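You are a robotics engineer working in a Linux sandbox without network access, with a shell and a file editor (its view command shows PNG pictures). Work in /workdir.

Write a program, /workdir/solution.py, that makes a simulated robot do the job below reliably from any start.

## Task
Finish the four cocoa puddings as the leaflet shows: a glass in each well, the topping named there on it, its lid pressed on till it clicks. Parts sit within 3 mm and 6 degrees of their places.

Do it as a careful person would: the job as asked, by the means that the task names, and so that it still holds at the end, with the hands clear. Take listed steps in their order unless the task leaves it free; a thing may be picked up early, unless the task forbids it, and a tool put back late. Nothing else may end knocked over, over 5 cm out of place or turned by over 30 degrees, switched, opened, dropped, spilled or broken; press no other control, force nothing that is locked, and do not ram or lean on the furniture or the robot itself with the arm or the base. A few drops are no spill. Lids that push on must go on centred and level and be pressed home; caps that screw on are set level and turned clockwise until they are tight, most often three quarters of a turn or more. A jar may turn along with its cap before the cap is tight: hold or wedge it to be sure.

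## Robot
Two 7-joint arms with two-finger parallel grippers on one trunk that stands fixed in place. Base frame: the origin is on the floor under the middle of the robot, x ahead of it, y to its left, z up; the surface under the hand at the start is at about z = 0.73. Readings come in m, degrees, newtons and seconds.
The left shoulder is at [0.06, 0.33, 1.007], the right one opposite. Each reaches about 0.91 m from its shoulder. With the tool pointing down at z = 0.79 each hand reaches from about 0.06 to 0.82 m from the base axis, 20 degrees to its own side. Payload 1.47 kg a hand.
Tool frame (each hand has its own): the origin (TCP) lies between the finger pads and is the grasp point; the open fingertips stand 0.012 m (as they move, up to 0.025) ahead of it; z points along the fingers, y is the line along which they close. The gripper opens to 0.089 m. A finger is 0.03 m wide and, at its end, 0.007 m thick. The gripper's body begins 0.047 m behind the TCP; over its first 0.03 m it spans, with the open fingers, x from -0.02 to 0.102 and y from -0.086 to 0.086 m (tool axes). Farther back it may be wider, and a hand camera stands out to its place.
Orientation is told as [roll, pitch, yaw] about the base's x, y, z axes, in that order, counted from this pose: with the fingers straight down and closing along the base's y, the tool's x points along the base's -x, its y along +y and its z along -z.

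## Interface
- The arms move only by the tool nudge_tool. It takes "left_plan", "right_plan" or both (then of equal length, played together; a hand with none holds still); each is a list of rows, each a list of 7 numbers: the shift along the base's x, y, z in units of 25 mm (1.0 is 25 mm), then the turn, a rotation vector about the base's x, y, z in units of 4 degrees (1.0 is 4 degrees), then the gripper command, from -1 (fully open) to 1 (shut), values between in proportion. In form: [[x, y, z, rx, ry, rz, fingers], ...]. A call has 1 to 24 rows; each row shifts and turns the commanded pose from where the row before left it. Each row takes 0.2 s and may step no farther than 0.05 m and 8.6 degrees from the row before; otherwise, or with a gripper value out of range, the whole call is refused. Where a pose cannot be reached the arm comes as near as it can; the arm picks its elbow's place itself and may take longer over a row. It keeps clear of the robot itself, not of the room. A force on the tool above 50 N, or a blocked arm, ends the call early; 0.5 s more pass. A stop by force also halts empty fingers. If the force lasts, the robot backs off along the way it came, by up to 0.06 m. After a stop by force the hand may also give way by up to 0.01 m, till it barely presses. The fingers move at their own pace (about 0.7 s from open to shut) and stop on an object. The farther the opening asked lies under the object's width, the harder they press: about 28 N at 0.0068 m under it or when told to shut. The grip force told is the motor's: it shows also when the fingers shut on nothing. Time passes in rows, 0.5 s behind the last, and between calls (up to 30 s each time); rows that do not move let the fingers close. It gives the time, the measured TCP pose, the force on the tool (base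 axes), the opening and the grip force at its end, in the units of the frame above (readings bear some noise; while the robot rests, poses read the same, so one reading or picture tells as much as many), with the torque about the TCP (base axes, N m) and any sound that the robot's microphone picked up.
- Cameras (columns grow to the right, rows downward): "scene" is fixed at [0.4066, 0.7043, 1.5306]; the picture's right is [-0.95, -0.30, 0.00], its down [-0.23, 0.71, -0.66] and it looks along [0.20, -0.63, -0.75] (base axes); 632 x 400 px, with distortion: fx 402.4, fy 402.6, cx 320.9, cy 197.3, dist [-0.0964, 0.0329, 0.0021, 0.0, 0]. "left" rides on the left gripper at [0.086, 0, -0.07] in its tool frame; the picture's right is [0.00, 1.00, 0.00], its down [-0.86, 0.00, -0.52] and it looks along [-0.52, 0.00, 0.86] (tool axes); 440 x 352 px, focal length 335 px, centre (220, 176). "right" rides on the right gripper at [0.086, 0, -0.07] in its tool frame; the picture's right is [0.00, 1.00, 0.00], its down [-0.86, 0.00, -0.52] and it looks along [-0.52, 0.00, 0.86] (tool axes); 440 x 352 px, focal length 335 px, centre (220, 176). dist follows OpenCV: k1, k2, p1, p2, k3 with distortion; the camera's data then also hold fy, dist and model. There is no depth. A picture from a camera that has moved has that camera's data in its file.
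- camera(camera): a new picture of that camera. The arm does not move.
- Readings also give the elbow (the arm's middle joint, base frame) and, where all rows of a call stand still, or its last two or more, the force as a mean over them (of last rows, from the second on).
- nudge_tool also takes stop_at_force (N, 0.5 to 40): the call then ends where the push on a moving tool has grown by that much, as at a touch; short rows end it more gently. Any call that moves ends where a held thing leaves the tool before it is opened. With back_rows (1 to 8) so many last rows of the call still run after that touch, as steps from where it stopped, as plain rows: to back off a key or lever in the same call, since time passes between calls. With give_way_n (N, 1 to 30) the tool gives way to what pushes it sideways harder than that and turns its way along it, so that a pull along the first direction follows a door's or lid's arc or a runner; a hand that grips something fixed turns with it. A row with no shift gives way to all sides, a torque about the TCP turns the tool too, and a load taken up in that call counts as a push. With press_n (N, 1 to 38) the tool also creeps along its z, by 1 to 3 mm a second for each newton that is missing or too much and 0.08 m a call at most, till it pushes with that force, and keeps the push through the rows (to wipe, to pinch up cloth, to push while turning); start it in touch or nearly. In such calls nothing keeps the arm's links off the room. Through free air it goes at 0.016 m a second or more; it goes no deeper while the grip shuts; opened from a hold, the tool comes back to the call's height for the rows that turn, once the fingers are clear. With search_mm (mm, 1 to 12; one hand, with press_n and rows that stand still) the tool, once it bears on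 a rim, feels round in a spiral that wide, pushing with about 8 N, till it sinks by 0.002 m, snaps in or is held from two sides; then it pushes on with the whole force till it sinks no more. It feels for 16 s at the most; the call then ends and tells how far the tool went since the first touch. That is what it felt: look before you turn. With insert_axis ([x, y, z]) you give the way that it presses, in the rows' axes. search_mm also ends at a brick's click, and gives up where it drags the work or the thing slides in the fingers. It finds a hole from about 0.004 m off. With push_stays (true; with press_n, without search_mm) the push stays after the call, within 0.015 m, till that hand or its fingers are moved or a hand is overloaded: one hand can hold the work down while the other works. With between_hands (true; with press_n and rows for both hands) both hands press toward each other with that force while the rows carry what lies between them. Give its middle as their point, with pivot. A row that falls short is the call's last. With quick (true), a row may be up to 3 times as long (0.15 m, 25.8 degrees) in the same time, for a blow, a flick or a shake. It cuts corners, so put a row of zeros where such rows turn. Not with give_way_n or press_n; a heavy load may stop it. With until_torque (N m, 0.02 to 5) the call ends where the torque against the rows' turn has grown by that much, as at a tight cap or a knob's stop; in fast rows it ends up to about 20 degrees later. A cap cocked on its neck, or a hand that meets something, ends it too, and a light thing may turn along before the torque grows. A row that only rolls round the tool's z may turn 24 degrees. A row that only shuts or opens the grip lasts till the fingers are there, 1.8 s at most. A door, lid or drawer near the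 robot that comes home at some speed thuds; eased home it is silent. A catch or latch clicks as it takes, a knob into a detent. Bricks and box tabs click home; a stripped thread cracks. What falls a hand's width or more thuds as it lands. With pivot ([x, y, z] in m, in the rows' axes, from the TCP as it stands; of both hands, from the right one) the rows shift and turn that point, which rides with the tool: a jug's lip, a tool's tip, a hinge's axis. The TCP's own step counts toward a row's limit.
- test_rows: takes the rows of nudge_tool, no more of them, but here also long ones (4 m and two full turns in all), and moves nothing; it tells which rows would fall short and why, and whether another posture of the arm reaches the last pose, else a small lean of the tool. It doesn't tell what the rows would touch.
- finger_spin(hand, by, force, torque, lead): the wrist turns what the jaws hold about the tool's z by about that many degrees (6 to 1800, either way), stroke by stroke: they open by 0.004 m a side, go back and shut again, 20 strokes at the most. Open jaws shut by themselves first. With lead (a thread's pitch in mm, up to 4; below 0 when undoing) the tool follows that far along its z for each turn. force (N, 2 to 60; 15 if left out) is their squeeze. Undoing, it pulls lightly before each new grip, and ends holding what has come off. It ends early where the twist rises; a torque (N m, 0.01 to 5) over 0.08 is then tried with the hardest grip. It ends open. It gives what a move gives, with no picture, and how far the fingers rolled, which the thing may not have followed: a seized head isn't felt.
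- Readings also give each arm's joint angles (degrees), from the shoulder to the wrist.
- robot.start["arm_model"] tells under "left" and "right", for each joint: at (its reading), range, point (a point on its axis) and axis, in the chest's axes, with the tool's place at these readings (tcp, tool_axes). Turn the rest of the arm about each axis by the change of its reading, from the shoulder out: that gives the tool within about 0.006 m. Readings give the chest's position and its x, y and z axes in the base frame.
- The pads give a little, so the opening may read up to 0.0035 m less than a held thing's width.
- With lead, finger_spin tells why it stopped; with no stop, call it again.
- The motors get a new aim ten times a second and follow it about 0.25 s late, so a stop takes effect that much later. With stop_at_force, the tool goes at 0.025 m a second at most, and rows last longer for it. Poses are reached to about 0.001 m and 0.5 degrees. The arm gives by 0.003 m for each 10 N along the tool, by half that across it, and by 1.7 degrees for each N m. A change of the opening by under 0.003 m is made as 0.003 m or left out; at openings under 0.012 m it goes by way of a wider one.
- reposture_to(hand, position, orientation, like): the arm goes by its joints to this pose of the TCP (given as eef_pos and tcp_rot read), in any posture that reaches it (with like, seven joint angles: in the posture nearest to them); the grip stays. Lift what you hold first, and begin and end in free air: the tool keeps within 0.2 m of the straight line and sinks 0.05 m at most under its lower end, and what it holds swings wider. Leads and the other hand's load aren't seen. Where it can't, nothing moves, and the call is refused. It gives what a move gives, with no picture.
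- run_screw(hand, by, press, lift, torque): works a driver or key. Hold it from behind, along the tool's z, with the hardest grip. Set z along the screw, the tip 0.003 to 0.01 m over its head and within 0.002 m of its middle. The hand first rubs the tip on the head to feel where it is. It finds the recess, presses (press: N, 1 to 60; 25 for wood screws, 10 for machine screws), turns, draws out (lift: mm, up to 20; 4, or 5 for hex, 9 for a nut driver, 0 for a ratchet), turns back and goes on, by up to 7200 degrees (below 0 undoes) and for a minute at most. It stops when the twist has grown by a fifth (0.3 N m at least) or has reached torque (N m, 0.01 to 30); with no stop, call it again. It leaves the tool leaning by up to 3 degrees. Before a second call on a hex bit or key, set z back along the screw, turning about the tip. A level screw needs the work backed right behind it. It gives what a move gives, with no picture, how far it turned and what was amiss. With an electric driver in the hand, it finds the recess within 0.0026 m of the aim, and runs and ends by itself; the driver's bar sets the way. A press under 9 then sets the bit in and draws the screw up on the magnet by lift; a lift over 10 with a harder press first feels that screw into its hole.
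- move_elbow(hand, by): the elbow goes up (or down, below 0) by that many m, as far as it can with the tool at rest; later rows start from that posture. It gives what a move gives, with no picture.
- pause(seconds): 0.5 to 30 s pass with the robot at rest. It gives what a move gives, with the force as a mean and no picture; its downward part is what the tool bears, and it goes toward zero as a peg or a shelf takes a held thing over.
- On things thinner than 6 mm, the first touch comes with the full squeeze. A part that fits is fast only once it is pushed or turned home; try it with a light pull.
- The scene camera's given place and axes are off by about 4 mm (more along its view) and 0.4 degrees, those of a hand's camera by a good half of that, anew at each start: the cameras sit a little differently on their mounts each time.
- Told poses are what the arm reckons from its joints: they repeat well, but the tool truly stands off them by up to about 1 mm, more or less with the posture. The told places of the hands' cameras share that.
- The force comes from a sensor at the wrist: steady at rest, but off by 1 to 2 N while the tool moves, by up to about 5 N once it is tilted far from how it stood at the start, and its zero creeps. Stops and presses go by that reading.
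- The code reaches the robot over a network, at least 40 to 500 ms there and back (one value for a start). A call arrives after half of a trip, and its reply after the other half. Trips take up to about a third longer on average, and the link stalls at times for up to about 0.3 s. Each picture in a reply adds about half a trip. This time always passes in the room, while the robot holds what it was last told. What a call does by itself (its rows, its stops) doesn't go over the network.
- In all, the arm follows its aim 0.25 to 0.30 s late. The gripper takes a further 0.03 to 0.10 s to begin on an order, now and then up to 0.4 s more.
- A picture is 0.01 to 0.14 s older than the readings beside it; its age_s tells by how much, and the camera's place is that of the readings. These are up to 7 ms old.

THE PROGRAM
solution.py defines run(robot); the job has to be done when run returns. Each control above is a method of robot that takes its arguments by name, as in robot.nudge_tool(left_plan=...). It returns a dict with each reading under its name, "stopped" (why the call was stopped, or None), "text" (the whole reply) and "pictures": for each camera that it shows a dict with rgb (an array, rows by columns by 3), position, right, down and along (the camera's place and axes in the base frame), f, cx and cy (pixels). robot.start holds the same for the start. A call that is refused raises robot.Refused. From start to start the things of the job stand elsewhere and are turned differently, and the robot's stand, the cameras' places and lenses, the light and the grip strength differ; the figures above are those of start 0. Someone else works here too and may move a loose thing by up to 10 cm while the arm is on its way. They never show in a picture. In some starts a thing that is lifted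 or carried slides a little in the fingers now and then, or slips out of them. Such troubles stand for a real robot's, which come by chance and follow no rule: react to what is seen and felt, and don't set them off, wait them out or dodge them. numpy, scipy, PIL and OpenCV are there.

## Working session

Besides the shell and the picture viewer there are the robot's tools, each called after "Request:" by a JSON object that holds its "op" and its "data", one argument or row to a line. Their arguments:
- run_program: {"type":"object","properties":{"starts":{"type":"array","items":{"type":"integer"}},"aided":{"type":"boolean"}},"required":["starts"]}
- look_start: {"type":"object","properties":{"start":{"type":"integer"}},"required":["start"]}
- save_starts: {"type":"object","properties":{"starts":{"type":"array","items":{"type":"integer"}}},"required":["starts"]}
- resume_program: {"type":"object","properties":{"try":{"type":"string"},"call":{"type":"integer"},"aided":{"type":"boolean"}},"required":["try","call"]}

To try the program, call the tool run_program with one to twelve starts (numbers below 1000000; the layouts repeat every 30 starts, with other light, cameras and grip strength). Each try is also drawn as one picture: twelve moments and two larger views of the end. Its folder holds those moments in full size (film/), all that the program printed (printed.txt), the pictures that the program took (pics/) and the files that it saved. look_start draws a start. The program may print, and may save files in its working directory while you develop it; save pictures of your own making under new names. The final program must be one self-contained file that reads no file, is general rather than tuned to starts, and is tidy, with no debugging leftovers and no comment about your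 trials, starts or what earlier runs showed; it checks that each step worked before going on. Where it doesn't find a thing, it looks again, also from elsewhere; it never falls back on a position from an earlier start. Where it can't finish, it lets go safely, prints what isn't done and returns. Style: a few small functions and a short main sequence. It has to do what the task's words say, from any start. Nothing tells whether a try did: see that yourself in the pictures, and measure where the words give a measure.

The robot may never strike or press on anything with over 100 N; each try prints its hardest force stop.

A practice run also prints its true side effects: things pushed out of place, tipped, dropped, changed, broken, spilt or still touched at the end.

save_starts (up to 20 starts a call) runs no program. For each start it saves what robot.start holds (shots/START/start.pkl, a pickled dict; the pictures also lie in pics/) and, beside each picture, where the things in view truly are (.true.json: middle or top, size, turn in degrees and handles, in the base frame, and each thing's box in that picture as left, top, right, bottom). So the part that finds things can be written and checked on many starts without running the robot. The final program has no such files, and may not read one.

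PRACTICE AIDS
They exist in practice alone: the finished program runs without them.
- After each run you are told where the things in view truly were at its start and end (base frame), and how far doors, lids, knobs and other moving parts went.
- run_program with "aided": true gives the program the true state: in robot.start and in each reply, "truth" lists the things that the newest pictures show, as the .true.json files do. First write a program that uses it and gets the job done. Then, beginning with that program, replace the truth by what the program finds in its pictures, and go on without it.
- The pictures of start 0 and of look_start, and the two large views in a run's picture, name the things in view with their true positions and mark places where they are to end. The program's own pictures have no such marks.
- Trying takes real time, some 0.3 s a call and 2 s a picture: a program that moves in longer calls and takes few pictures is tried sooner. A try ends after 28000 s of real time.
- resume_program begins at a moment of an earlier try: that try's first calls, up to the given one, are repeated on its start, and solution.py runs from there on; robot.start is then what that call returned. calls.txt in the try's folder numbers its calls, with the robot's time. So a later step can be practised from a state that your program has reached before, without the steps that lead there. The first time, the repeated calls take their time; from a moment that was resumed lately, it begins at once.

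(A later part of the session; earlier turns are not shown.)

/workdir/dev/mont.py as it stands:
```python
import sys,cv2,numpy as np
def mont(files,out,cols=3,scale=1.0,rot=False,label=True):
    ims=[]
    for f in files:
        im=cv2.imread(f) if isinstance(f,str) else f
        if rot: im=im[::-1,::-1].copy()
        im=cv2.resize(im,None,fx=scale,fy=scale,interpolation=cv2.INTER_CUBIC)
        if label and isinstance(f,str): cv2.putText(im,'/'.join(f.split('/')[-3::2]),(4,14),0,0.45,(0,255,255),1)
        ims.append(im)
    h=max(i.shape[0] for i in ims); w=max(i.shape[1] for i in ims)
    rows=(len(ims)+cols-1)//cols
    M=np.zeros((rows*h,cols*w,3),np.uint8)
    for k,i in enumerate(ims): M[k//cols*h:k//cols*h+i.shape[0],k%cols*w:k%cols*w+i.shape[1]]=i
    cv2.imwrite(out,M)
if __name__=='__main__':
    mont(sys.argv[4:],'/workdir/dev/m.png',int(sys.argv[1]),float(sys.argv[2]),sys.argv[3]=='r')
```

```bash
cd /workdir && cat dev/log.py dev/log2.py dev/build.sh; cat runs/013_start18/dev.txt | cut -c1-200
```

```text
# ---- dev logging
import pickle
LOG, CTX = [], {'tag': 'survey'}
NAME = {'glass of cocoa pudding': 'glass', 'dome lid': 'lid', 'pistachio macaron': 'macaron', 'chocolate truffle': 'truffle', 'strawberry': 'strawberry', 'meringue': 'meringue'}
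def _picture(self):
    r = self.robot.camera(camera=self.side)
    pic = dict(r['pictures'][self.side]); pic['rgb'] = cv2.imencode('.png', pic['rgb'])[1]
    tr = r.get('truth', []); tr = tr if isinstance(tr, list) else tr['things']
    LOG.append(dict(CTX, hand=self.side, pic=pic, truth=tr, p=self.pose.point, R=self.pose.axes, w=float(self.reading('width')), q=self.reading('joint angles'), time=self.reply['time']))
    return r['pictures'][self.side]
Arm.picture = _picture
def dump(): pickle.dump(LOG, open('data.pkl', 'wb'))
np.set_printoptions(suppress=True, linewidth=200, precision=3)

import time, traceback
OUT = []
def say(*a): OUT.append(' '.join(str(x) for x in a))
def ang(R): return (Rotation.from_matrix(R*(1,-1,-1)).as_euler('ZYX',degrees=True)*(1,-1,1)).round().astype(int)
def tru(thing):
    c = [t for t in (LOG[-1]['truth'] if LOG else []) if NAME.get(t['name']) == thing.name]
    if not c: return ''
    t = min(c, key=lambda t: np.linalg.norm(np.subtract(t['centre'], thing.middle)))
    return f"err {((thing.middle-t['centre'])*1000).round(1)} T{t['tilt']}"
def wrap(name, before=None, after=None):
    f = globals()[name]
    def g(*a, **k):
        if before: before(*a, **k)
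        r = f(*a, **k)
        if after: after(r, *a, **k)
        return r
    globals()[name] = g
NCALL = [0]
def _ctx(tag, thing): CTX.clear(); CTX.update(tag=tag, name=thing.name, foot=thing.foot.copy(), axis=thing.axis.copy(), id=len(LOG))
wrap('survey', lambda *a: (CTX.clear(), CTX.update(tag='survey')), lambda r, sc, *a: say('SURVEY', len(sc.loose), sc.block, [(t.name[:3], *(t.foot[:2]*1000).round().astype(int).tolist()) for t in sc.loose]))
wrap('serve', lambda sc, n, w: say(f'== {n} well {w} t={max(a.reply["time"] for a in sc.arms)} call {NCALL[0]}'), lambda r, *a: r or say('   FAILED'))
wrap('inspect', lambda sc, t: _ctx('close', t), lambda r, sc, t: say(f' inspect#{len(LOG)-3} {LOG[-1]["hand"][0]} {t.foot} lean {t.lean:.0f} round {DBG5:.2f} mis {DBG4[0]:.2f} n{DBG4[1]}', tru(t)))
wrap('refit', None, lambda r, v, t: say(f'  refit#{len(LOG)-1} {CTX["tag"]} d {((r.foot-t.foot)*1000).round(1)[:2]} mis {DBG4[0]:.2f} n{DBG4[1]}', tru(r)))
def _fb(r, v, p, turn=4):
    if turn: return
    t = [t for t in LOG[-1]['truth'] if 'block' in t['name']]
    say(f'  block d {((r[0]-p)[:2]*1000).round(1)} share {r[1]:.2f}', f"err {((r[0][:2]-t[0]['centre'][:2])*1000).round(1)}" if t else '')
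wrap('fit_block', None, _fb)
def _pick(sc, m, t):
    _ctx('near', t); say(f'  MOVE call {NCALL[0]} cost {m.cost:.1f} {m.arm.side} {ang(m.grasp.axes)} -> {ang(m.release.axes)} at {m.release.point.round(2)} hold {((t.at(t.kind.waist)-m.grasp.point)@m.grasp.axes*1000-[0,0,fingertip(t.kind.width)*1000]).round()[::2]}')
wrap('pick', _pick, lambda r, sc, m, t: (say(f'  gripped {m.arm.reading("width")*1000:.1f} {m.arm.reading("grip_force")}N q {m.arm.reading("joint angles").round().astype(int)}')))
wrap('carry', None, lambda r, sc, arm, t, *a: (_ctx('held', t), say(f'  carried foot z {t.foot[2]:.3f} {arm.reading("width")*1000:.1f} {arm.reading("grip_force")}N')))
wrap('let_go', lambda arm, t: say(f'  let go foot {t.foot.round(4)} lean {t.lean:.0f} F {arm.reading("contact_force")} q {arm.reading("joint angles").round().astype(int)}'))
wrap('press_home', lambda arm: say(f'  press from z {arm.load.foot[2]:.4f} F {arm.reading("contact_force")}'), lambda r, arm: say(f'  pressed {r}'))
wrap('offset_from', None, lambda r, sc, v, t, w: say(f'  OFFSET {r*1000:.1f} {((t.foot-sc.seat(t.name,w).foot)*1000).round(1)}'))
wrap('plan_staging', None, lambda r, *a: say('  staging way', DBG6))
_print = print
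def print(*a): _print(*a); say('!!', *a)
class _Robot:
    def __init__(s, r): s.r, s.start, s.Refused = r, r.start, r.Refused
    def __getattr__(s, n):
        def f(**k):
            NCALL[0] += 1
            r = getattr(s.r, n)(**k)
            if r.get('stopped') or r.get('heard'): say(f'   [{NCALL[0]}] {n}', (r.get('stopped') or '')[:110], r.get('heard') or '', r.get('left_contact_force' if 'left_plan' in k else 'right_contact_force'))
            return r
        return f
_run = run
def run(robot):
    try: _run(_Robot(robot))
    except BaseException:
        say(traceback.format_exc()); raise
    finally:
        T = {}
        for l in LOG:
            for t in l['truth']:
                if 'block' in t['name']: T = t
        say('calls', NCALL[0], 'pictures', len(LOG), 'cpu', round(time.process_time()))
        open('dev.txt', 'w').write('\n'.join(OUT) + '\n'); dump()
#!/bin/bash
cd /workdir; cat src/*.py "$@" > solution.py
SURVEY 12 [  0.639   0.112 269.595] [('lid', 536, -322), ('lid', 806, -194), ('lid', 690, -202), ('lid', 642, -102), ('gla', 554, 370), ('gla', 636, 274), ('gla', 682, 366), ('gla', 542, 294), ('str',
== glass well 0 t=29.0 call 26
 inspect#12 l [0.636 0.277 0.74 ] lean 0 round 1.00 mis 0.40 n108 err [-0.1 -1.   0. ] T0
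  MOVE call 35 cost 0.5 left [-10   5   0] -> [-20   5   0] at [0.7  0.16 0.79] hold [-0. -5.]
  refit#15 near d [-1.   0.3] mis 0.54 n36 err [-1.1 -0.7  0. ] T0
  gripped 52.1 18.0N q [  5  30   0 108   0  37  -6]
  carried foot z 0.789 52.1 18.8N
!! glass: what is seen does not look like the glass
  let go foot [0.569 0.126 0.789] lean 0 F [ 0.3  0.3 -2.2] q [ 17  20   6 114  -4  41   4]
 inspect#17 l [0.576 0.123 0.757] lean 6 round 0.73 mis 0.53 n108 err [ 1.7 -1.3  1.2] T0
  staging way (array([340.   ,   0.   ,   0.   ,   0.005]), np.int64(0), np.float64(0.036), np.float64(0.0))
  MOVE call 60 cost 0.5 left [-20   6   0] -> [-40   0   0] at [0.41 0.06 0.78] hold [-0. -5.]
  refit#20 near d [-1.1  0.6] mis 0.40 n36 err [ 0.5 -0.7  1.2] T0
  gripped 52.1 18.4N q [ 12  24  10 115  -8  36   8]
  carried foot z 0.777 52.1 18.6N
   [74] nudge_tool stopped in row 16 (left hand): the force on the tool changed by as much as was asked; the commanded pose now l  [0.1, 0.1, -2.0]
  let go foot [0.41  0.06  0.734] lean 0 F [ 0.1  0.1 -2. ] q [ 18  14  19 135  -8  33   3]
 inspect#21 l [0.408 0.061 0.73 ] lean 0 round 0.99 mis 0.34 n108 err [-0.3 -0.6  0. ] T0
  MOVE call 86 cost 0.5 left [-40   5   0] -> [-20   5   0] at [0.7  0.16 0.79] hold [-0. -5.]
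  refit#24 near d [-0.8  0.7] mis 0.34 n36 err [-1.1  0.1  0. ] T0
  gripped 52.1 18.2N q [ 26  11  11 140  -4  24   1]
  carried foot z 0.789 52.1 18.4N
  refit#25 held d [-0.5 -0.9] mis 0.92 n12 err [-1.3 -0.9  0.2] T0
  block d [-0.4 -0.3] share 0.40 err [-0.6 -1. ]
  let go foot [0.696 0.156 0.74 ] lean 0 F [-0.1  0.  -2. ] q [13 44  2 83 -2 47 -4]
 inspect#26 l [0.697 0.155 0.74 ] lean 0 round 0.83 mis 0.53 n104 err [-0.7 -0.5  0. ] T0
  block d [0.6 0.3] share 0.68 err [ 0.  -0.7]
  OFFSET 0.4 [-0.  -0.4  0. ]
== glass well 1 t=195.8 call 121
 inspect#29 l [0.541 0.294 0.74 ] lean 0 round 1.00 mis 0.38 n108 err [-0.9 -0.7  0. ] T0
  MOVE call 129 cost 0.8 left [20 10  0] -> [-20  10   0] at [0.69 0.07 0.79] hold [ 4. -5.]
  refit#32 near d [-0.5 -0.3] mis 0.28 n36 err [-1.4 -1.   0. ] T0
  gripped 52.1 18.1N q [-16  15  20 135 -22  23  43]
  carried foot z 0.790 52.1 18.4N
  refit#33 held d [-1.8 -0.9] mis 0.88 n19 err [-3.1 -0.9  0.8] T0
  block d [-0.5 -0.5] share 0.43 err [-0.4 -1.2]
   [150] nudge_tool stopped in row 6 (left hand): the force on the tool changed by as much as was asked; the commanded pose now li  [-0.7, 0.3, -0.4]
  let go foot [0.696 0.067 0.754] lean 0 F [-0.7  0.3 -0.4] q [  4  48  26  81 -26  46  17]
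 inspect#34 l [0.699 0.066 0.747] lean 17 round 0.73 mis 0.72 n108 err [-0.5 -1.4  0.6] T15
  staging way (array([340.   ,   0.   ,   0.   ,   0.005]), np.int64(0), np.float64(0.036), np.float64(0.0))
  MOVE call 162 cost 0.5 left [-20  17   2] -> [-40   0   0] at [0.41 0.06 0.78] hold [-0. -5.]
  refit#37 near d [-0.8  0.5] mis 0.82 n34 err [-1.4 -0.8  0.6] T15
  gripped 52.1 16.7N q [24 41 -1 93 -4 29  7]
  carried foot z 0.775 51.2 15.3N
   [179] nudge_tool stopped in row 12 (left hand): the force on the tool changed by as much as was asked; the commanded pose now l  [-0.1, 0.0, -1.2]
  let go foot [0.411 0.059 0.746] lean 1 F [-0.1  0.  -1.2] q [ 29  11   9 134  -3  34   0]
 inspect#38 l [0.405 0.063 0.73 ] lean 0 round 0.99 mis 0.47 n108 err [-0.9 -1.2  0. ] T0
  MOVE call 191 cost 0.6 left [-40  10   0] -> [-20  10   0] at [0.69 0.07 0.79] hold [-0. -5.]
  refit#41 near d [-0.8  0.6] mis 0.59 n36 err [-1.7 -0.6  0. ] T0
  gripped 51.2 17.0N q [ 27   9  10 146  -3  16   0]
  carried foot z 0.789 51.2 16.1N
  refit#42 held d [-1.5 -1. ] mis 1.46 n17 err [-2.9 -1.  -0.1] T1
  block d [-0.1  0.2] share 0.41 err [-0.5 -1. ]
   [210] nudge_tool stopped in row 5 (left hand): the force on the tool changed by as much as was asked; the commanded pose now li  [0.0, 0.2, -1.7]
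  let go foot [0.696 0.068 0.754] lean 0 F [ 0.   0.2 -1.7] q [20 46  3 80 -3 44  4]
 inspect#43 l [0.697 0.067 0.74 ] lean 0 round 0.74 mis 0.59 n108 err [-0.4 -0.7  0. ] T0
  block d [0.7 0.3] share 0.71 err [ 0.2 -0.7]
  OFFSET 0.7 [-0.2 -0.7  0. ]
== glass well 2 t=364.2 call 223
 inspect#46 l [0.552 0.371 0.74 ] lean 0 round 0.99 mis 0.41 n108 err [-0.6 -1.2  0. ] T0
  MOVE call 232 cost 0.5 left [0 0 0] -> [-20   0   0] at [0.6  0.16 0.79] hold [ 0. -5.]
  refit#49 near d [-1.4  0.2] mis 0.54 n35 err [-2. -1.  0.] T0
  gripped 52.1 18.8N q [-33  22  28 122 -16  39   6]
  carried foot z 0.791 52.1 19.0N
!! glass: what is seen does not look like the glass
  let go foot [0.573 0.127 0.791] lean 1 F [ 0.2  0.1 -1.9] q [-11  28  37 107 -22  52  16]
 inspect#51 l [0.582 0.128 0.757] lean 6 round 0.73 mis 0.50 n108 err [ 1.6 -1.3  0.5] T0
  staging way (array([340.   ,   0.   ,   0.   ,   0.005]), np.int64(0), np.float64(0.036), np.float64(0.0))
  MOVE call 258 cost 0.5 left [-20   6   1] -> [-40   0   0] at [0.41 0.06 0.78] hold [-0. -5.]
  refit#54 near d [-1.2  0.3] mis 0.43 n36 err [ 0.4 -1.   0.5] T0
  gripped 52.1 16.4N q [ 12  24  10 114  -9  36   8]
  carried foot z 0.777 52.1 16.8N
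   [276] nudge_tool stopped in row 16 (left hand): the force on the tool changed by as much as was asked; the commanded pose now l  [0.4, 0.0, -1.9]
  let go foot [0.409 0.061 0.733] lean 0 F [ 0.4  0.  -1.9] q [ 18  14  19 134  -8  33   4]
 inspect#55 l [0.407 0.062 0.73 ] lean 0 round 1.00 mis 0.44 n108 err [-0.9 -1.3  0. ] T0
  MOVE call 289 cost 0.5 left [-40   0   0] -> [-20   0   0] at [0.6  0.16 0.79] hold [ 0. -5.]
  refit#58 near d [-1.3  1.2] mis 0.79 n36 err [-2.3 -0.1  0. ] T0
  gripped 52.1 18.8N q [ 22  13  15 136  -6  32   2]
  carried foot z 0.790 52.1 18.1N
!! glass: what is seen does not look like the glass
  let go foot [0.573 0.126 0.79 ] lean 1 F [ 0.2  0.2 -1.9] q [ 15  24   7 107  -4  50   4]
 inspect#60 l [0.578 0.122 0.757] lean 6 round 0.74 mis 0.42 n108 err [ 1.3 -1.7  1. ] T0
  staging way (array([340.   ,   0.   ,   0.   ,   0.005]), np.int64(0), np.float64(0.036), np.float64(0.0))
  MOVE call 316 cost 0.5 left [-20   6   0] -> [-40   0   0] at [0.41 0.06 0.78] hold [ 0. -5.]
  refit#63 near d [-1.   0.5] mis 0.42 n36 err [ 0.4 -1.2  1. ] T0
  gripped 52.1 18.1N q [ 12  24  10 115  -8  36   8]
  carried foot z 0.777 52.1 18.8N
   [327] nudge_tool stopped in row 16 (left hand): the force on the tool changed by as much as was asked; the commanded pose now l  [0.2, 0.0, -2.1]
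  let go foot [0.411 0.06  0.733] lean 0 F [ 0.2  0.  -2.1] q [ 18  14  19 134  -8  33   3]
 inspect#64 r [0.409 0.061 0.73 ] lean 0 round 1.00 mis 0.33 n108 err [-0.4 -0.2  0. ] T0
  MOVE call 340 cost 0.5 left [-40   0   0] -> [-20   0   0] at [0.6  0.16 0.79] hold [ 0. -5.]
  refit#67 near d [-2.   0.9] mis 0.51 n36 err [-2.4  0.7  0. ] T0
  gripped 52.1 18.3N q [ 21  13  16 136  -6  32   2]
  carried foot z 0.789 52.1 18.5N
  refit#68 held d [-4.1  0.5] mis 0.43 n7 err [-5.6  1.2  0.2] T1
  block d [-0.9 -0.6] share 0.39 err [-0.7 -1.3]
   [359] nudge_tool stopped in row 3 (left hand): the force on the tool changed by as much as was asked; the commanded pose now li  [0.1, 0.1, -2.2]
  let go foot [0.601 0.156 0.757] lean 1 F [ 0.1  0.1 -2.2] q [ 12  31   7 102  -5  48   1]
!! glass: what is seen does not look like the glass
SURVEY 10 [  0.639   0.112 269.525] [('lid', 536, -322), ('lid', 806, -194), ('lid', 690, -202), ('lid', 642, -102), ('gla', 684, 366), ('gla', 580, 170), ('str', 748, -30), ('mac', 680, -24), ('mer',
 inspect#84 l [0.595 0.163 0.74 ] lean 18 round 0.31 mis 1.29 n64 err [-4.7  1.7 -8.1] T50
  staging way (array([340.   ,   0.   ,   0.   ,   0.005]), np.int64(0), np.float64(0.036), np.float64(0.0))
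  MOVE call 414 cost 0.5 left [-20  18  -1] -> [-40   0   0] at [0.41 0.06 0.78] hold [-0. -5.]
  refit#87 near d [ 3.5 -1. ] mis 0.45 n14 err [-1.1  0.6 -8.1] T50
  gripped 51.5 16.6N q [  8  22   8 127  -5  12   0]
  carried foot z 0.777 51.5 16.5N
  let go foot [0.411 0.06  0.731] lean 0 F [ 0.5  0.  -1.8] q [ 19  14  18 135  -8  32   3]
 inspect#88 r [0.441 0.038 0.73 ] lean 0 round 0.36 mis 0.23 n108 err [ 0.5 -0.7  0. ] T0
  MOVE call 445 cost 0.5 left [-40   0   0] -> [-20   0   0] at [0.6  0.16 0.79] hold [ 0. -5.]
  refit#91 near d [-2.   0.9] mis 0.51 n36 err [-1.5  0.2  0. ] T0
  gripped 51.2 18.6N q [ 18  20  19 126 -11  35   5]
  carried foot z 0.789 51.2 16.1N
!! glass: the glass does not show where it is looked for
  let go foot [0.574 0.125 0.789] lean 0 F [ 0.6  0.3 -2.2] q [ 11  24  12 107  -7  49   6]
 inspect#93 l [0.579 0.122 0.757] lean 6 round 0.73 mis 0.52 n108 err [ 2.  -0.6  0.8] T0
  staging way (array([340.   ,   0.   ,   0.   ,   0.005]), np.int64(0), np.float64(0.036), np.float64(0.0))
  MOVE call 472 cost 0.5 left [-20   6   2] -> [-40   0   0] at [0.41 0.06 0.78] hold [-0. -5.]
  refit#96 near d [-1.1  0.7] mis 0.39 n36 err [0.8 0.  0.8] T0
  gripped 51.5 18.0N q [ 12  25  11 114 -11  36  10]
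  carried foot z 0.777 51.5 17.7N
   [489] nudge_tool stopped in row 16 (left hand): the force on the tool changed by as much as was asked; the commanded pose now l  [0.3, 0.2, -1.9]
  let go foot [0.411 0.059 0.733] lean 0 F [ 0.3  0.2 -1.9] q [ 17  14  20 134  -8  33   4]
 inspect#97 r [0.408 0.062 0.73 ] lean 0 round 1.00 mis 0.31 n108 err [-0.1 -0.5  0. ] T0
  MOVE call 502 cost 0.5 left [-40   0   0] -> [-20   0   0] at [0.6  0.16 0.79] hold [ 0. -5.]
  refit#100 near d [-2.   0.7] mis 0.50 n36 err [-2.1  0.2  0. ] T0
  gripped 51.2 19.2N q [ 21  13  17 136  -7  31   3]
  carried foot z 0.790 51.2 18.8N
  refit#101 held d [ 1.7 -1.6] mis 0.36 n10 err [ 0.2 -1.3 -0. ] T0
  block d [-0.7 -0.5] share 0.37 err [-0.7 -1.1]
  let go foot [0.603 0.156 0.74 ] lean 0 F [ 0.4  0.1 -1.8] q [ 11  31   7 105  -5  44   1]
 inspect#102 l [0.602 0.156 0.74 ] lean 0 round 0.80 mis 0.58 n108 err [-0.8 -1.1  0. ] T0
  block d [0.4 0.2] share 0.82 err [-0.4 -0.9]
  OFFSET 0.9 [-0.8 -0.5  0. ]
== glass well 3 t=874.1 call 530
 inspect#105 l [0.683 0.366 0.74 ] lean 0 round 1.00 mis 0.32 n108 err [-0.5 -1.4  0. ] T0
< truncated lines 213-342 >
...ing way (array([  0.   , -65.   ,  -0.012,   0.001]), np.int64(-25), np.float64(0.015239619115776233), np.float64(7.639414657121208))
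!! truffle: no hand can take the truffle where it is
  let go foot [0.602 0.068 0.74 ] lean 0 F [0.8 0.9 0. ] q [  1  38  32  92 -23  56 114]
 inspect#207 l [0.602 0.068 0.74 ] lean 0 round 0.54 mis 0.11 n99 err [-0.9 -1.1  0. ] T0
  block d [-0.  -0.2] share 0.75 err [-0.3 -1. ]
  OFFSET 54.0 [ -0.1  -0.5 -54. ]
  staging way (array([  0.   , -65.   ,  -0.012,   0.001]), np.int64(-25), np.float64(0.015239619115776233), np.float64(7.639414657121208))
!! truffle: no hand can take the truffle where it is
  let go foot [0.602 0.068 0.74 ] lean 0 F [0.5 0.8 0.2] q [  0  38  32  92 -23  57 114]
 inspect#210 l [0.602 0.068 0.74 ] lean 0 round 0.56 mis 0.17 n104 err [-0.9 -1.2  0. ] T0
  block d [0.  0.2] share 0.73 err [-0.3 -0.9]
  OFFSET 54.0 [ -0.1  -0.8 -54. ]
  staging way (array([  0.   , -65.   ,  -0.012,   0.001]), np.int64(-25), np.float64(0.015239619115776233), np.float64(7.639414657121208))
!! truffle: no hand can take the truffle where it is
  let go foot [0.602 0.068 0.74 ] lean 0 F [ 0.4  0.6 -0.2] q [  0  38  33  93 -24  56 114]
 inspect#213 l [0.602 0.068 0.74 ] lean 0 round 0.53 mis 0.14 n101 err [-0.9 -1.4  0. ] T0
  block d [ 0.  -0.3] share 0.73 err [-0.3 -1.1]
  OFFSET 54.0 [ -0.1  -0.7 -54. ]
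  staging way (array([  0.   , -65.   ,  -0.012,   0.001]), np.int64(-25), np.float64(0.015239619115776233), np.float64(7.639414657121208))
!! truffle: no hand can take the truffle where it is
  let go foot [0.602 0.068 0.74 ] lean 0 F [ 0.4  0.9 -0.5] q [  1  38  32  92 -23  56 114]
 inspect#216 l [0.602 0.068 0.74 ] lean 0 round 0.56 mis 0.11 n99 err [-0.8 -1.2  0. ] T0
  block d [ 0.1 -0. ] share 0.74 err [-0.2 -1.1]
  OFFSET 54.0 [ -0.1  -0.4 -54. ]
  staging way (array([  0.   , -65.   ,  -0.012,   0.001]), np.int64(-25), np.float64(0.015239619115776233), np.float64(7.639414657121208))
!! truffle: no hand can take the truffle where it is
  let go foot [0.602 0.068 0.74 ] lean 0 F [ 0.4  0.7 -0.1] q [  0  38  32  93 -23  56 114]
 inspect#219 l [0.602 0.068 0.74 ] lean 0 round 0.56 mis 0.07 n98 err [-0.7 -1.1  0. ] T0
  block d [-0.   0.2] share 0.74 err [-0.2 -1. ]
  OFFSET 54.0 [ -0.   -0.5 -54. ]
  staging way (array([  0.   , -65.   ,  -0.012,   0.001]), np.int64(-25), np.float64(0.015239619115776233), np.float64(7.639414657121208))
!! truffle: no hand can take the truffle where it is
  let go foot [0.602 0.068 0.74 ] lean 0 F [ 0.4  0.7 -0.1] q [  0  38  32  92 -23  56 114]
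 inspect#222 l [0.602 0.068 0.74 ] lean 0 round 0.55 mis 0.23 n107 err [-0.8 -1.2  0. ] T0
  block d [ 0.1 -0.2] share 0.74 err [-0.1 -1.2]
  OFFSET 54.0 [ -0.2  -0.3 -54. ]
  staging way (array([  0.   , -65.   ,  -0.012,   0.001]), np.int64(-25), np.float64(0.015239619115776233), np.float64(7.639414657121208))
!! truffle: no hand can take the truffle where it is
  let go foot [0.602 0.068 0.74 ] lean 0 F [0.5 0.7 0.1] q [  0  38  32  92 -23  56 114]
 inspect#225 l [0.602 0.068 0.74 ] lean 0 round 0.56 mis 0.12 n103 err [-0.9 -1.1  0. ] T0
  block d [-0.1  0.4] share 0.73 err [-0.2 -0.8]
  OFFSET 54.0 [ -0.2  -0.7 -54. ]
  staging way (array([  0.   , -65.   ,  -0.012,   0.001]), np.int64(-25), np.float64(0.015239619115776233), np.float64(7.639414657121208))
!! truffle: no hand can take the truffle where it is
  let go foot [0.602 0.068 0.74 ] lean 0 F [0.5 0.7 0. ] q [  1  38  31  92 -23  56 114]
 inspect#228 l [0.602 0.068 0.74 ] lean 0 round 0.57 mis 0.16 n99 err [-0.9 -1.3  0. ] T0
  block d [-0.  -0.2] share 0.73 err [-0.3 -1. ]
  OFFSET 54.0 [ -0.2  -0.7 -54. ]
  staging way (array([  0.   , -65.   ,  -0.012,   0.001]), np.int64(-25), np.float64(0.015239619115776233), np.float64(7.639414657121208))
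!! truffle: no hand can take the truffle where it is
  let go foot [0.602 0.068 0.74 ] lean 0 F [ 0.6  0.9 -0.1] q [  1  38  31  92 -23  56 114]
   FAILED
!! Not done: the truffle of the truffle pudding
== macaron well 2 t=1951.1 call 1151
 inspect#231 r [ 0.68  -0.024  0.74 ] lean 0 round 0.94 mis 0.07 n108 err [-0.1 -0.2  0. ] T0
  MOVE call 1163 cost 2.7 right [30 20  0] -> [40 20  0] at [0.61 0.16 0.83] hold [-12.  -1.]
  refit#234 near d [ 0.3 -0.4] mis 0.06 n36 err [ 0.2 -0.6  0. ] T0
  gripped 29.0 1.5N q [24 45  2 90 -1 25 -3]
  carried foot z 0.844 29.0 2.4N
  refit#235 held d [ 0.4 -0.2] mis 0.05 n25 err [ 0.5 -0.4 -0.3] T0
  block d [0.2 0.1] share 0.76 err [-0.1 -0.9]
  let go foot [0.603 0.157 0.794] lean 0 F [ 0.1 -0.1 -0.2] q [39 47  5 77 -7 36  7]
 inspect#236 l [0.602 0.156 0.794] lean 0 round 0.89 mis 0.22 n108 err [ 0.2 -0.7  0. ] T0
  block d [-0.4  0. ] share 0.82 err [-0.5 -0.8]
  OFFSET 0.9 [-0.8 -0.2  0. ]
== lid well 0 t=2034.0 call 1202
 inspect#239 r [ 0.641 -0.103  0.74 ] lean 0 round 0.89 mis 0.16 n108 err [ 0.1 -0.4  0. ] T0
  MOVE call 1214 cost 1.4 left [-40  20   0] -> [-20  20   0] at [0.7  0.16 0.83] hold [-8. -3.]
  refit#242 near d [-0.4 -0.7] mis 0.23 n36 err [-0.4 -1.1  0. ] T0
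  gripped 48.8 10.8N q [31 52  8 80 -8 29  1]
  carried foot z 0.845 47.5 7.2N
  refit#243 held d [2.5 0. ] mis 1.49 n18 err [2.4 0.3 7.8] T2
  block d [ 0.1 -0.6] share 0.60 err [-0.4 -1.4]
   [1235] nudge_tool stopped in row 3 (left hand): the force on the tool changed by as much as was asked; the commanded pose now li  [0.7, 1.0, 0.1]
  press from z 0.8065 F [0.7 1.  0.1]
   [1236] nudge_tool  snap [-3.3, 5.2, 23.9]
  pressed True
  let go foot [0.702 0.155 0.793] lean 1 F [-3.3  5.2 23.9] q [ 12  34   3 101   0  24  -6]
 inspect#244 l [0.697 0.155 0.794] lean 0 round 0.72 mis 0.09 n107 err [-0.5 -1.1  0. ] T0
  block d [0.2 0.8] share 0.52 err [-0.2 -0.6]
  OFFSET 1.5 [-0.7 -0.8 -1. ]
== lid well 1 t=2116.3 call 1248
 inspect#247 r [ 0.689 -0.204  0.74 ] lean 0 round 0.84 mis 0.14 n107 err [ 0.1 -0.5  0. ] T0
  MOVE call 1259 cost 2.2 right [10 25  0] -> [30 25  0] at [0.7  0.07 0.83] hold [-12.  -3.]
  refit#250 near d [0.1 0.4] mis 0.04 n36 err [ 0.2 -0.1  0. ] T0
  gripped 47.9 9.6N q [ -4  38  14 108 -33  12  26]
  carried foot z 0.845 47.9 9.4N
  refit#251 held d [-0.2 -0.1] mis 0.46 n23 err [ 0.5 -1.1  1. ] T0
  block d [-0.1 -0.2] share 0.71 err [-0.3 -0.8]
  press from z 0.7950 F [0.6 0.5 0.2]
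   [1277] nudge_tool  snap [-7.0, -4.7, 25.0]
  pressed True
  let go foot [0.699 0.071 0.791] lean 1 F [-7.  -4.7 25. ] q [ 15  53  24  75 -34  32  21]
 inspect#252 l [0.697 0.068 0.794] lean 0 round 0.67 mis 0.14 n108 err [ 0.  -0.8  0. ] T0
  block d [0.6 0.5] share 0.60 err [ 0.3 -0.3]
  OFFSET 1.0 [ 0.2  0.  -1. ]
== lid well 2 t=2196.8 call 1290
 inspect#255 r [ 0.807 -0.189  0.73 ] lean 0 round 0.72 mis 0.18 n105 err [-0.4 -0.4  0. ] T0
  MOVE call 1300 cost 2.6 right [20 30  0] -> [40 30  0] at [0.6  0.15 0.83] hold [-8. -1.]
  refit#258 near d [0.4 0.3] mis 0.09 n36 err [ 0.  -0.2  0. ] T0
  gripped 48.5 10.4N q [  8  56   4  79   9  17 -19]
  carried foot z 0.844 48.5 10.1N
  refit#259 held d [0.1 0.6] mis 0.61 n24 err [-0.3  0.  -0.1] T1
  block d [-0.6 -0.5] share 0.70 err [-0.3 -0.8]
  press from z 0.7952 F [ 0.5 -0.2 -0.3]
   [1323] nudge_tool  snap [-8.6, -8.3, 26.1]
  pressed True
  let go foot [0.605 0.159 0.791] lean 2 F [-8.6 -8.3 26.1] q [42 43  0 92 -5 14  6]
 inspect#260 l [0.604 0.157 0.794] lean 0 round 0.78 mis 0.16 n108 err [-0.1 -1.2  0. ] T0
  block d [-0.3 -0.2] share 0.77 err [-0.6 -0.9]
  OFFSET 1.5 [ 1.   0.3 -1. ]
== lid well 3 t=2283.2 call 1337
 inspect#263 r [ 0.534 -0.322  0.73 ] lean 0 round 0.94 mis 0.29 n108 err [ 0.4 -0.3  0. ] T0
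  MOVE call 1347 cost 0.9 right [ 0 10  0] -> [40 10  0] at [0.6  0.07 0.83] hold [-4. -2.]
  refit#266 near d [-0.   0.2] mis 0.38 n36 err [ 0.4 -0.1  0. ] T0
  gripped 47.9 9.9N q [  0  18   1 136  -1  16   2]
  carried foot z 0.844 47.9 9.8N
  refit#267 held d [ 0.  -0.7] mis 0.55 n21 err [ 0.2 -0.5  0.4] T1
  block d [ 0.6 -0. ] share 0.61 err [-0. -1.]
  press from z 0.7947 F [ 0.2 -0.6 -0.2]
  pressed False
  let go foot [0.606 0.072 0.752] lean 1 F [-11.8  -8.7  36.9] q [ 25  47  14  84 -14  40   4]
 inspect#268 r [0.607 0.072 0.756] lean 0 round 0.74 mis 0.11 n105 err [-0.7 -0.7  0. ] T0
  MOVE call 1379 cost 0.8 left [-40   0   0] -> [-30   0   0] at [0.6  0.07 0.83] hold [ 0. -3.]
  refit#271 near d [ 0.1 -0.5] mis 0.09 n36 err [-0.6 -1.2  0. ] T0
  gripped 48.8 12.3N q [ 18  38   8  94  -7  49 -11]
  carried foot z 0.845 48.8 12.5N
  refit#272 held d [-0.7 -0.1] mis 0.52 n22 err [-1.   0.3 -0.1] T2
  block d [-0.6  0. ] share 0.54 err [-0.7 -0.9]
  press from z 0.7950 F [ 0.8  0.9 -0.2]
  pressed False
  let go foot [0.606 0.066 0.752] lean 1 F [-11.3   8.1  35.6] q [20 38  7 94 -6 47 -1]
 inspect#273 r [0.607 0.064 0.756] lean 0 round 0.73 mis 0.13 n107 err [ 0.1 -0.6  0. ] T0
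  MOVE call 1416 cost 0.8 left [-40   0   0] -> [-30   0   0] at [0.6  0.07 0.83] hold [ 0. -3.]
  refit#276 near d [-0.  -0.6] mis 0.04 n36 err [ 0.  -1.1  0. ] T0
  gripped 48.5 9.7N q [ 19  39   9  93  -7  49 -10]
  carried foot z 0.844 48.5 9.7N
  refit#277 held d [-1.  -0.1] mis 0.41 n20 err [-0.6 -1.  -0.1] T0
  block d [0.4 0.1] share 0.53 err [-0.3 -0.9]
  press from z 0.7952 F [ 0.5  0.9 -0.3]
  pressed False
  let go foot [0.606 0.066 0.752] lean 0 F [-13.6   8.2  36.7] q [20 39  7 93 -6 48 -1]
 inspect#278 r [0.606 0.066 0.756] lean 0 round 0.74 mis 0.19 n107 err [-0.  -0.6  0. ] T0
  MOVE call 1448 cost 0.8 left [-40   0   0] -> [-30   0   0] at [0.6  0.07 0.83] hold [ 0. -3.]
  refit#281 near d [ 0.2 -0.4] mis 0.05 n36 err [ 0.1 -1.   0. ] T0
  gripped 49.2 11.0N q [ 19  39   8  93  -6  49 -10]
  carried foot z 0.845 49.2 11.3N
  refit#282 held d [-1.  -0.2] mis 0.43 n21 err [-1.  -0.7  0.3] T0
  block d [-0.4  0. ] share 0.54 err [-0.7 -0.9]
  press from z 0.7941 F [ 0.9  1.2 -0.4]
  pressed False
  let go foot [0.604 0.067 0.752] lean 0 F [-13.7   8.5  35.6] q [20 38  7 94 -6 48 -1]
 inspect#283 r [0.605 0.067 0.756] lean 0 round 0.81 mis 0.17 n107 err [-0.4 -0.5  0. ] T0
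  MOVE call 1489 cost 0.8 left [-40   0   0] -> [-30   0   0] at [0.6  0.07 0.83] hold [ 0. -3.]
  refit#286 near d [-0.1 -0.6] mis 0.06 n36 err [-0.6 -1.1  0. ] T0
  gripped 49.2 12.3N q [ 19  38   8  94  -7  49 -10]
  carried foot z 0.845 49.2 11.6N
  refit#287 held d [-1.  0.] mis 0.55 n22 err [-1.  -0.5 -0.2] T0
  block d [0.2 0.1] share 0.53 err [-0.6 -0.8]
  press from z 0.7942 F [ 0.6  1.1 -0.3]
  pressed False
  let go foot [0.605 0.067 0.752] lean 1 F [-14.2   7.9  37.1] q [20 38  7 94 -6 47 -1]
 inspect#288 r [0.607 0.067 0.756] lean 0 round 0.73 mis 0.22 n108 err [-0.5 -0.7  0. ] T0
  MOVE call 1525 cost 0.8 left [-40   0   0] -> [-30   0   0] at [0.6  0.07 0.83] hold [ 0. -3.]
  refit#291 near d [-0.2 -0.7] mis 0.05 n36 err [-0.7 -1.5  0. ] T0
  gripped 47.9 9.7N q [ 19  38   8  93  -7  49 -10]
  carried foot z 0.845 47.5 10.1N
  refit#292 held d [-0.9 -0.4] mis 0.54 n20 err [-1.  -0.7  0.8] T1
  block d [ 0.3 -0.3] share 0.52 err [-0.3 -1.1]
  press from z 0.7947 F [ 0.7  1.1 -0.3]
  pressed False
  let go foot [0.606 0.066 0.751] lean 1 F [-11.4   7.8  35.9] q [20 38  7 94 -6 47 -1]
   [1556] nudge_tool stopped in row 3 (left hand): the force on the tool passed its limit at 50 N (the readings are from after the   [0.8, 1.5, 0.6]
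 inspect#293 r [0.606 0.067 0.756] lean 0 round 0.77 mis 0.13 n106 err [-0.7 -1.   0. ] T0
  MOVE call 1568 cost 0.8 left [-40   0   0] -> [-30   0   0] at [0.6  0.07 0.83] hold [ 0. -3.]
  refit#296 near d [ 0.1 -0.4] mis 0.06 n36 err [-0.6 -1.4  0. ] T0
  gripped 48.8 12.2N q [ 19  38   8  93  -7  49 -10]
  carried foot z 0.844 48.8 11.6N
  refit#297 held d [-1.2 -0.3] mis 0.52 n20 err [-1.4 -0.3 -0.2] T1
  block d [-0.1  0.1] share 0.53 err [-0.3 -1. ]
  press from z 0.7951 F [ 0.6  1.2 -0.2]
  pressed False
  let go foot [0.604 0.067 0.752] lean 0 F [-12.5   8.6  34.5] q [20 38  7 94 -6 48 -1]
 inspect#298 r [0.604 0.068 0.756] lean 0 round 0.78 mis 0.13 n107 err [-0.6 -1.1  0. ] T0
  MOVE call 1602 cost 0.8 left [-40   0   0] -> [-30   0   0] at [0.6  0.07 0.83] hold [ 0. -3.]
  refit#301 near d [ 0.1 -0.8] mis 0.11 n36 err [-0.4 -1.8  0. ] T0
  gripped 48.8 12.0N q [ 19  38   8  94  -6  49 -10]
  carried foot z 0.845 48.8 12.1N
  refit#302 held d [-1.6 -0. ] mis 0.59 n20 err [-0.5 -1.1  0.1] T1
  block d [-0.2  0.2] share 0.53 err [-0.5 -0.8]
  press from z 0.7943 F [ 0.9  1.2 -0.3]
  pressed False
  let go foot [0.605 0.066 0.751] lean 1 F [-12.9   7.5  35.1] q [20 39  7 94 -5 48 -1]
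 inspect#303 r [0.605 0.066 0.756] lean 0 round 0.72 mis 0.17 n108 err [ 0.3 -0.6  0. ] T0
  MOVE call 1638 cost 0.8 left [-40   0   0] -> [-30   0   0] at [0.6  0.07 0.83] hold [ 0. -3.]
  refit#306 near d [ 0.  -0.6] mis 0.03 n36 err [ 0.3 -1.2  0. ] T0
  gripped 47.9 9.5N q [ 19  38   8  93  -7  49 -10]
  carried foot z 0.845 47.9 9.9N
  refit#307 held d [-0.6 -0.4] mis 0.42 n20 err [-0.2 -1.2  0.3] T0
  block d [ 0.1 -0.2] share 0.54 err [-0.4 -1. ]
  press from z 0.7947 F [ 1.1  1.1 -0.4]
  pressed False
  let go foot [0.605 0.067 0.752] lean 0 F [-13.8   8.3  35.5] q [20 38  7 94 -6 48 -1]
 inspect#308 r [0.605 0.068 0.756] lean 0 round 0.81 mis 0.16 n107 err [-0.3 -1.   0. ] T0
  MOVE call 1676 cost 0.8 left [-40   0   0] -> [-30   0   0] at [0.6  0.07 0.83] hold [ 0. -3.]
  refit#311 near d [-0.2 -0.8] mis 0.05 n36 err [-0.5 -1.7  0. ] T0
  gripped 48.8 11.9N q [ 19  38   8  94  -7  48 -10]
  carried foot z 0.845 48.8 11.4N
  refit#312 held d [-0.8  0. ] mis 0.49 n19 err [-1.4 -0.6  0.5] T0
  block d [0.4 0.2] share 0.54 err [ 0.  -0.8]
  press from z 0.7956 F [ 0.9  0.9 -0.3]
  pressed False
  let go foot [0.607 0.067 0.751] lean 1 F [-11.5   7.4  35.8] q [20 39  7 94 -6 47  0]
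 inspect#313 r [0.607 0.067 0.756] lean 0 round 0.75 mis 0.23 n107 err [ 0.1 -0.3  0. ] T0
  MOVE call 1709 cost 0.8 left [-40   0   0] -> [-30   0   0] at [0.6  0.07 0.83] hold [ 0. -3.]
  refit#316 near d [ 0.2 -0.7] mis 0.05 n36 err [ 0.2 -1.   0. ] T0
  gripped 49.2 11.8N q [ 19  38   8  93  -7  49 -10]
  carried foot z 0.844 49.2 12.1N
  refit#317 held d [-0.7 -0.1] mis 0.59 n21 err [-0.9 -0.1  0.3] T0
  block d [-0.4 -0.2] share 0.54 err [-0.4 -1. ]
  press from z 0.7952 F [ 0.7  0.8 -0.2]
  pressed False
  let go foot [0.605 0.067 0.751] lean 0 F [-14.9   8.6  36.2] q [20 39  7 93 -6 48 -1]
 inspect#318 r [0.602 0.068 0.756] lean 0 round 0.75 mis 0.10 n107 err [-0.5 -0.3  0. ] T0
  MOVE call 1742 cost 0.8 left [-40   0   0] -> [-30   0   0] at [0.6  0.07 0.83] hold [ 0. -3.]
  refit#321 near d [ 0.1 -0.4] mis 0.20 n36 err [-0.4 -0.7  0. ] T0
  gripped 48.5 10.1N q [ 19  38   8  94  -6  48 -10]
  carried foot z 0.845 48.5 10.6N
  refit#322 held d [-0.9 -0.5] mis 0.43 n21 err [-0.7 -1.1 -0. ] T0
  block d [ 0.1 -0.1] share 0.52 err [-0.3 -1.1]
  press from z 0.7954 F [1. 1. 0.]
  pressed False
  let go foot [0.605 0.066 0.752] lean 0 F [-12.7   8.6  35.9] q [20 39  7 93 -6 48 -1]
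   FAILED
!! Not done: the lid of the truffle pudding
calls 1773 pictures 323 cpu 210
```

```bash
cd /workdir && cat dev/u1.py; cat dev/u7.py; ls runs/013_start18 runs/013_start18/film; ls runs; df -h /workdir | tail -1
```

```text
import sys,glob,time,warnings,pickle; sys.path.insert(0,'dev'); warnings.simplefilter('ignore')
from mont import mont
exec(''.join(open(f).read() for f in sorted(glob.glob('src/*.py'))))
np.set_printoptions(suppress=True,linewidth=200)
NAME={'glass of cocoa pudding':'glass','dome lid':'lid','pistachio macaron':'macaron','chocolate truffle':'truffle','strawberry':'strawberry','meringue':'meringue'}
def loadrun(d):
    log=pickle.load(open(d+'/data.pkl','rb'))
    for l in log: l['pic']['rgb']=cv2.imdecode(l['pic']['rgb'],1)
    return log
def mkview(l,off):
    v=View(l['pic'],off[l['hand']]); R=v.axes.T@CAMERA_AXES; p=l['pic']['position']-R@CAMERA
    for b in finger_boxes(l['w']): v.hide(p+combos(*b)@R.T)
    return v
def prep(d):
    log=loadrun(d); sv=[l for l in log if l['tag']=='survey'][:12]
    off={h:camera_offset([l['pic'] for l in sv if l['hand']==h]) for h in('left','right')}
    return log,off
def truth_of(l,name,foot):
    c=[t for t in l['truth'] if NAME.get(t['name'])==name]
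    return min(c,key=lambda t:np.linalg.norm(np.subtract(t['centre'],foot)[:2])) if c else None
def groups(log,tags=('close',)):
    G={}
    for l in log:
        if l['tag'] in tags: G.setdefault(l['id'],[]).append(l)
    return G.values()
def crop(l,c,r,size=200,gamma=0.7):
    c=np.round(c).astype(int); r=int(r)
    im=cv2.copyMakeBorder((255*(l['pic']['rgb']/255.)**gamma).astype(np.uint8),400,400,400,400,0)[c[1]+400-r:c[1]+400+r,c[0]+400-r:c[0]+400+r]
    k=size/(2*r); return cv2.resize(im,(size,size),interpolation=cv2.INTER_CUBIC)[:,:,::-1].copy(), lambda p: tuple(((p+0.5-c+r)*k).round().astype(int))
def mkscene(log,off):
    sv=[mkview(l,off) for l in [l for l in log if l['tag']=='survey'][:12]]
    class R: start={}
    sc=Scene([Arm(R,s) for s in SHOULDERS])
    sc.block,_=find_block(sv); sc.boards=find_boards(sv); sc.leaflet=find_leaflet(sv); sc.menu=read_labels(sv,sc.block); sc.loose=find_things(sc,sv)
    return sc
from u1 import *
import u1
ims=[]
for a in sys.argv[1:]:
    d,name=a.split(':'); d=sorted(glob.glob(f'runs/*_start{d}'))[-1]
    log,off=prep(d); sc=mkscene(log,off)
    for L in groups(log,('close',)):
        if L[0]['name']!=name: continue
        V=[mkview(l,off) for l in L]; th=locate(sc,V,Thing(name,L[0]['foot']))
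        for l,v in zip(L,V):
            outline(v,th,0.002); pts,clear=u1.DBG3; im,f=crop(l,pts.mean(0),np.abs(pts-pts.mean(0)).max()*1.5,250,0.6)
            for p,ok in zip(pts,clear): cv2.circle(im,f(p),1,(0,255,0) if ok else (0,0,255),-1)
            ims.append(im)
mont(ims,'dev/m.png',6,1.0)
runs/013_start18:
calls.txt
data.pkl
dev.txt
film
film.png
pics
printed.txt
solution.py

runs/013_start18/film:
00_0s.png
01_84s.png
02_145s.png
03_287s.png
04_554s.png
05_775s.png
06_1075s.png
07_1329s.png
08_1813s.png
09_2478s.png
10_2748s.png
11_3078s.png
002_start1
004_start0
005_start0
006_start0
007_start22
008_start22
009_start22
010_start1
010_start13
010_start15
011_start30
011_start32
011_start33
011_start35
011_start36
011_start37
011_start38
011_start40
011_start47
011_start50
011_start51
011_start56
012_start63
012_start66
012_start70
012_start73
012_start75
012_start77
012_start80
012_start86
013_start18
/dev/vda        252G  2.0G   80G   3% /
```

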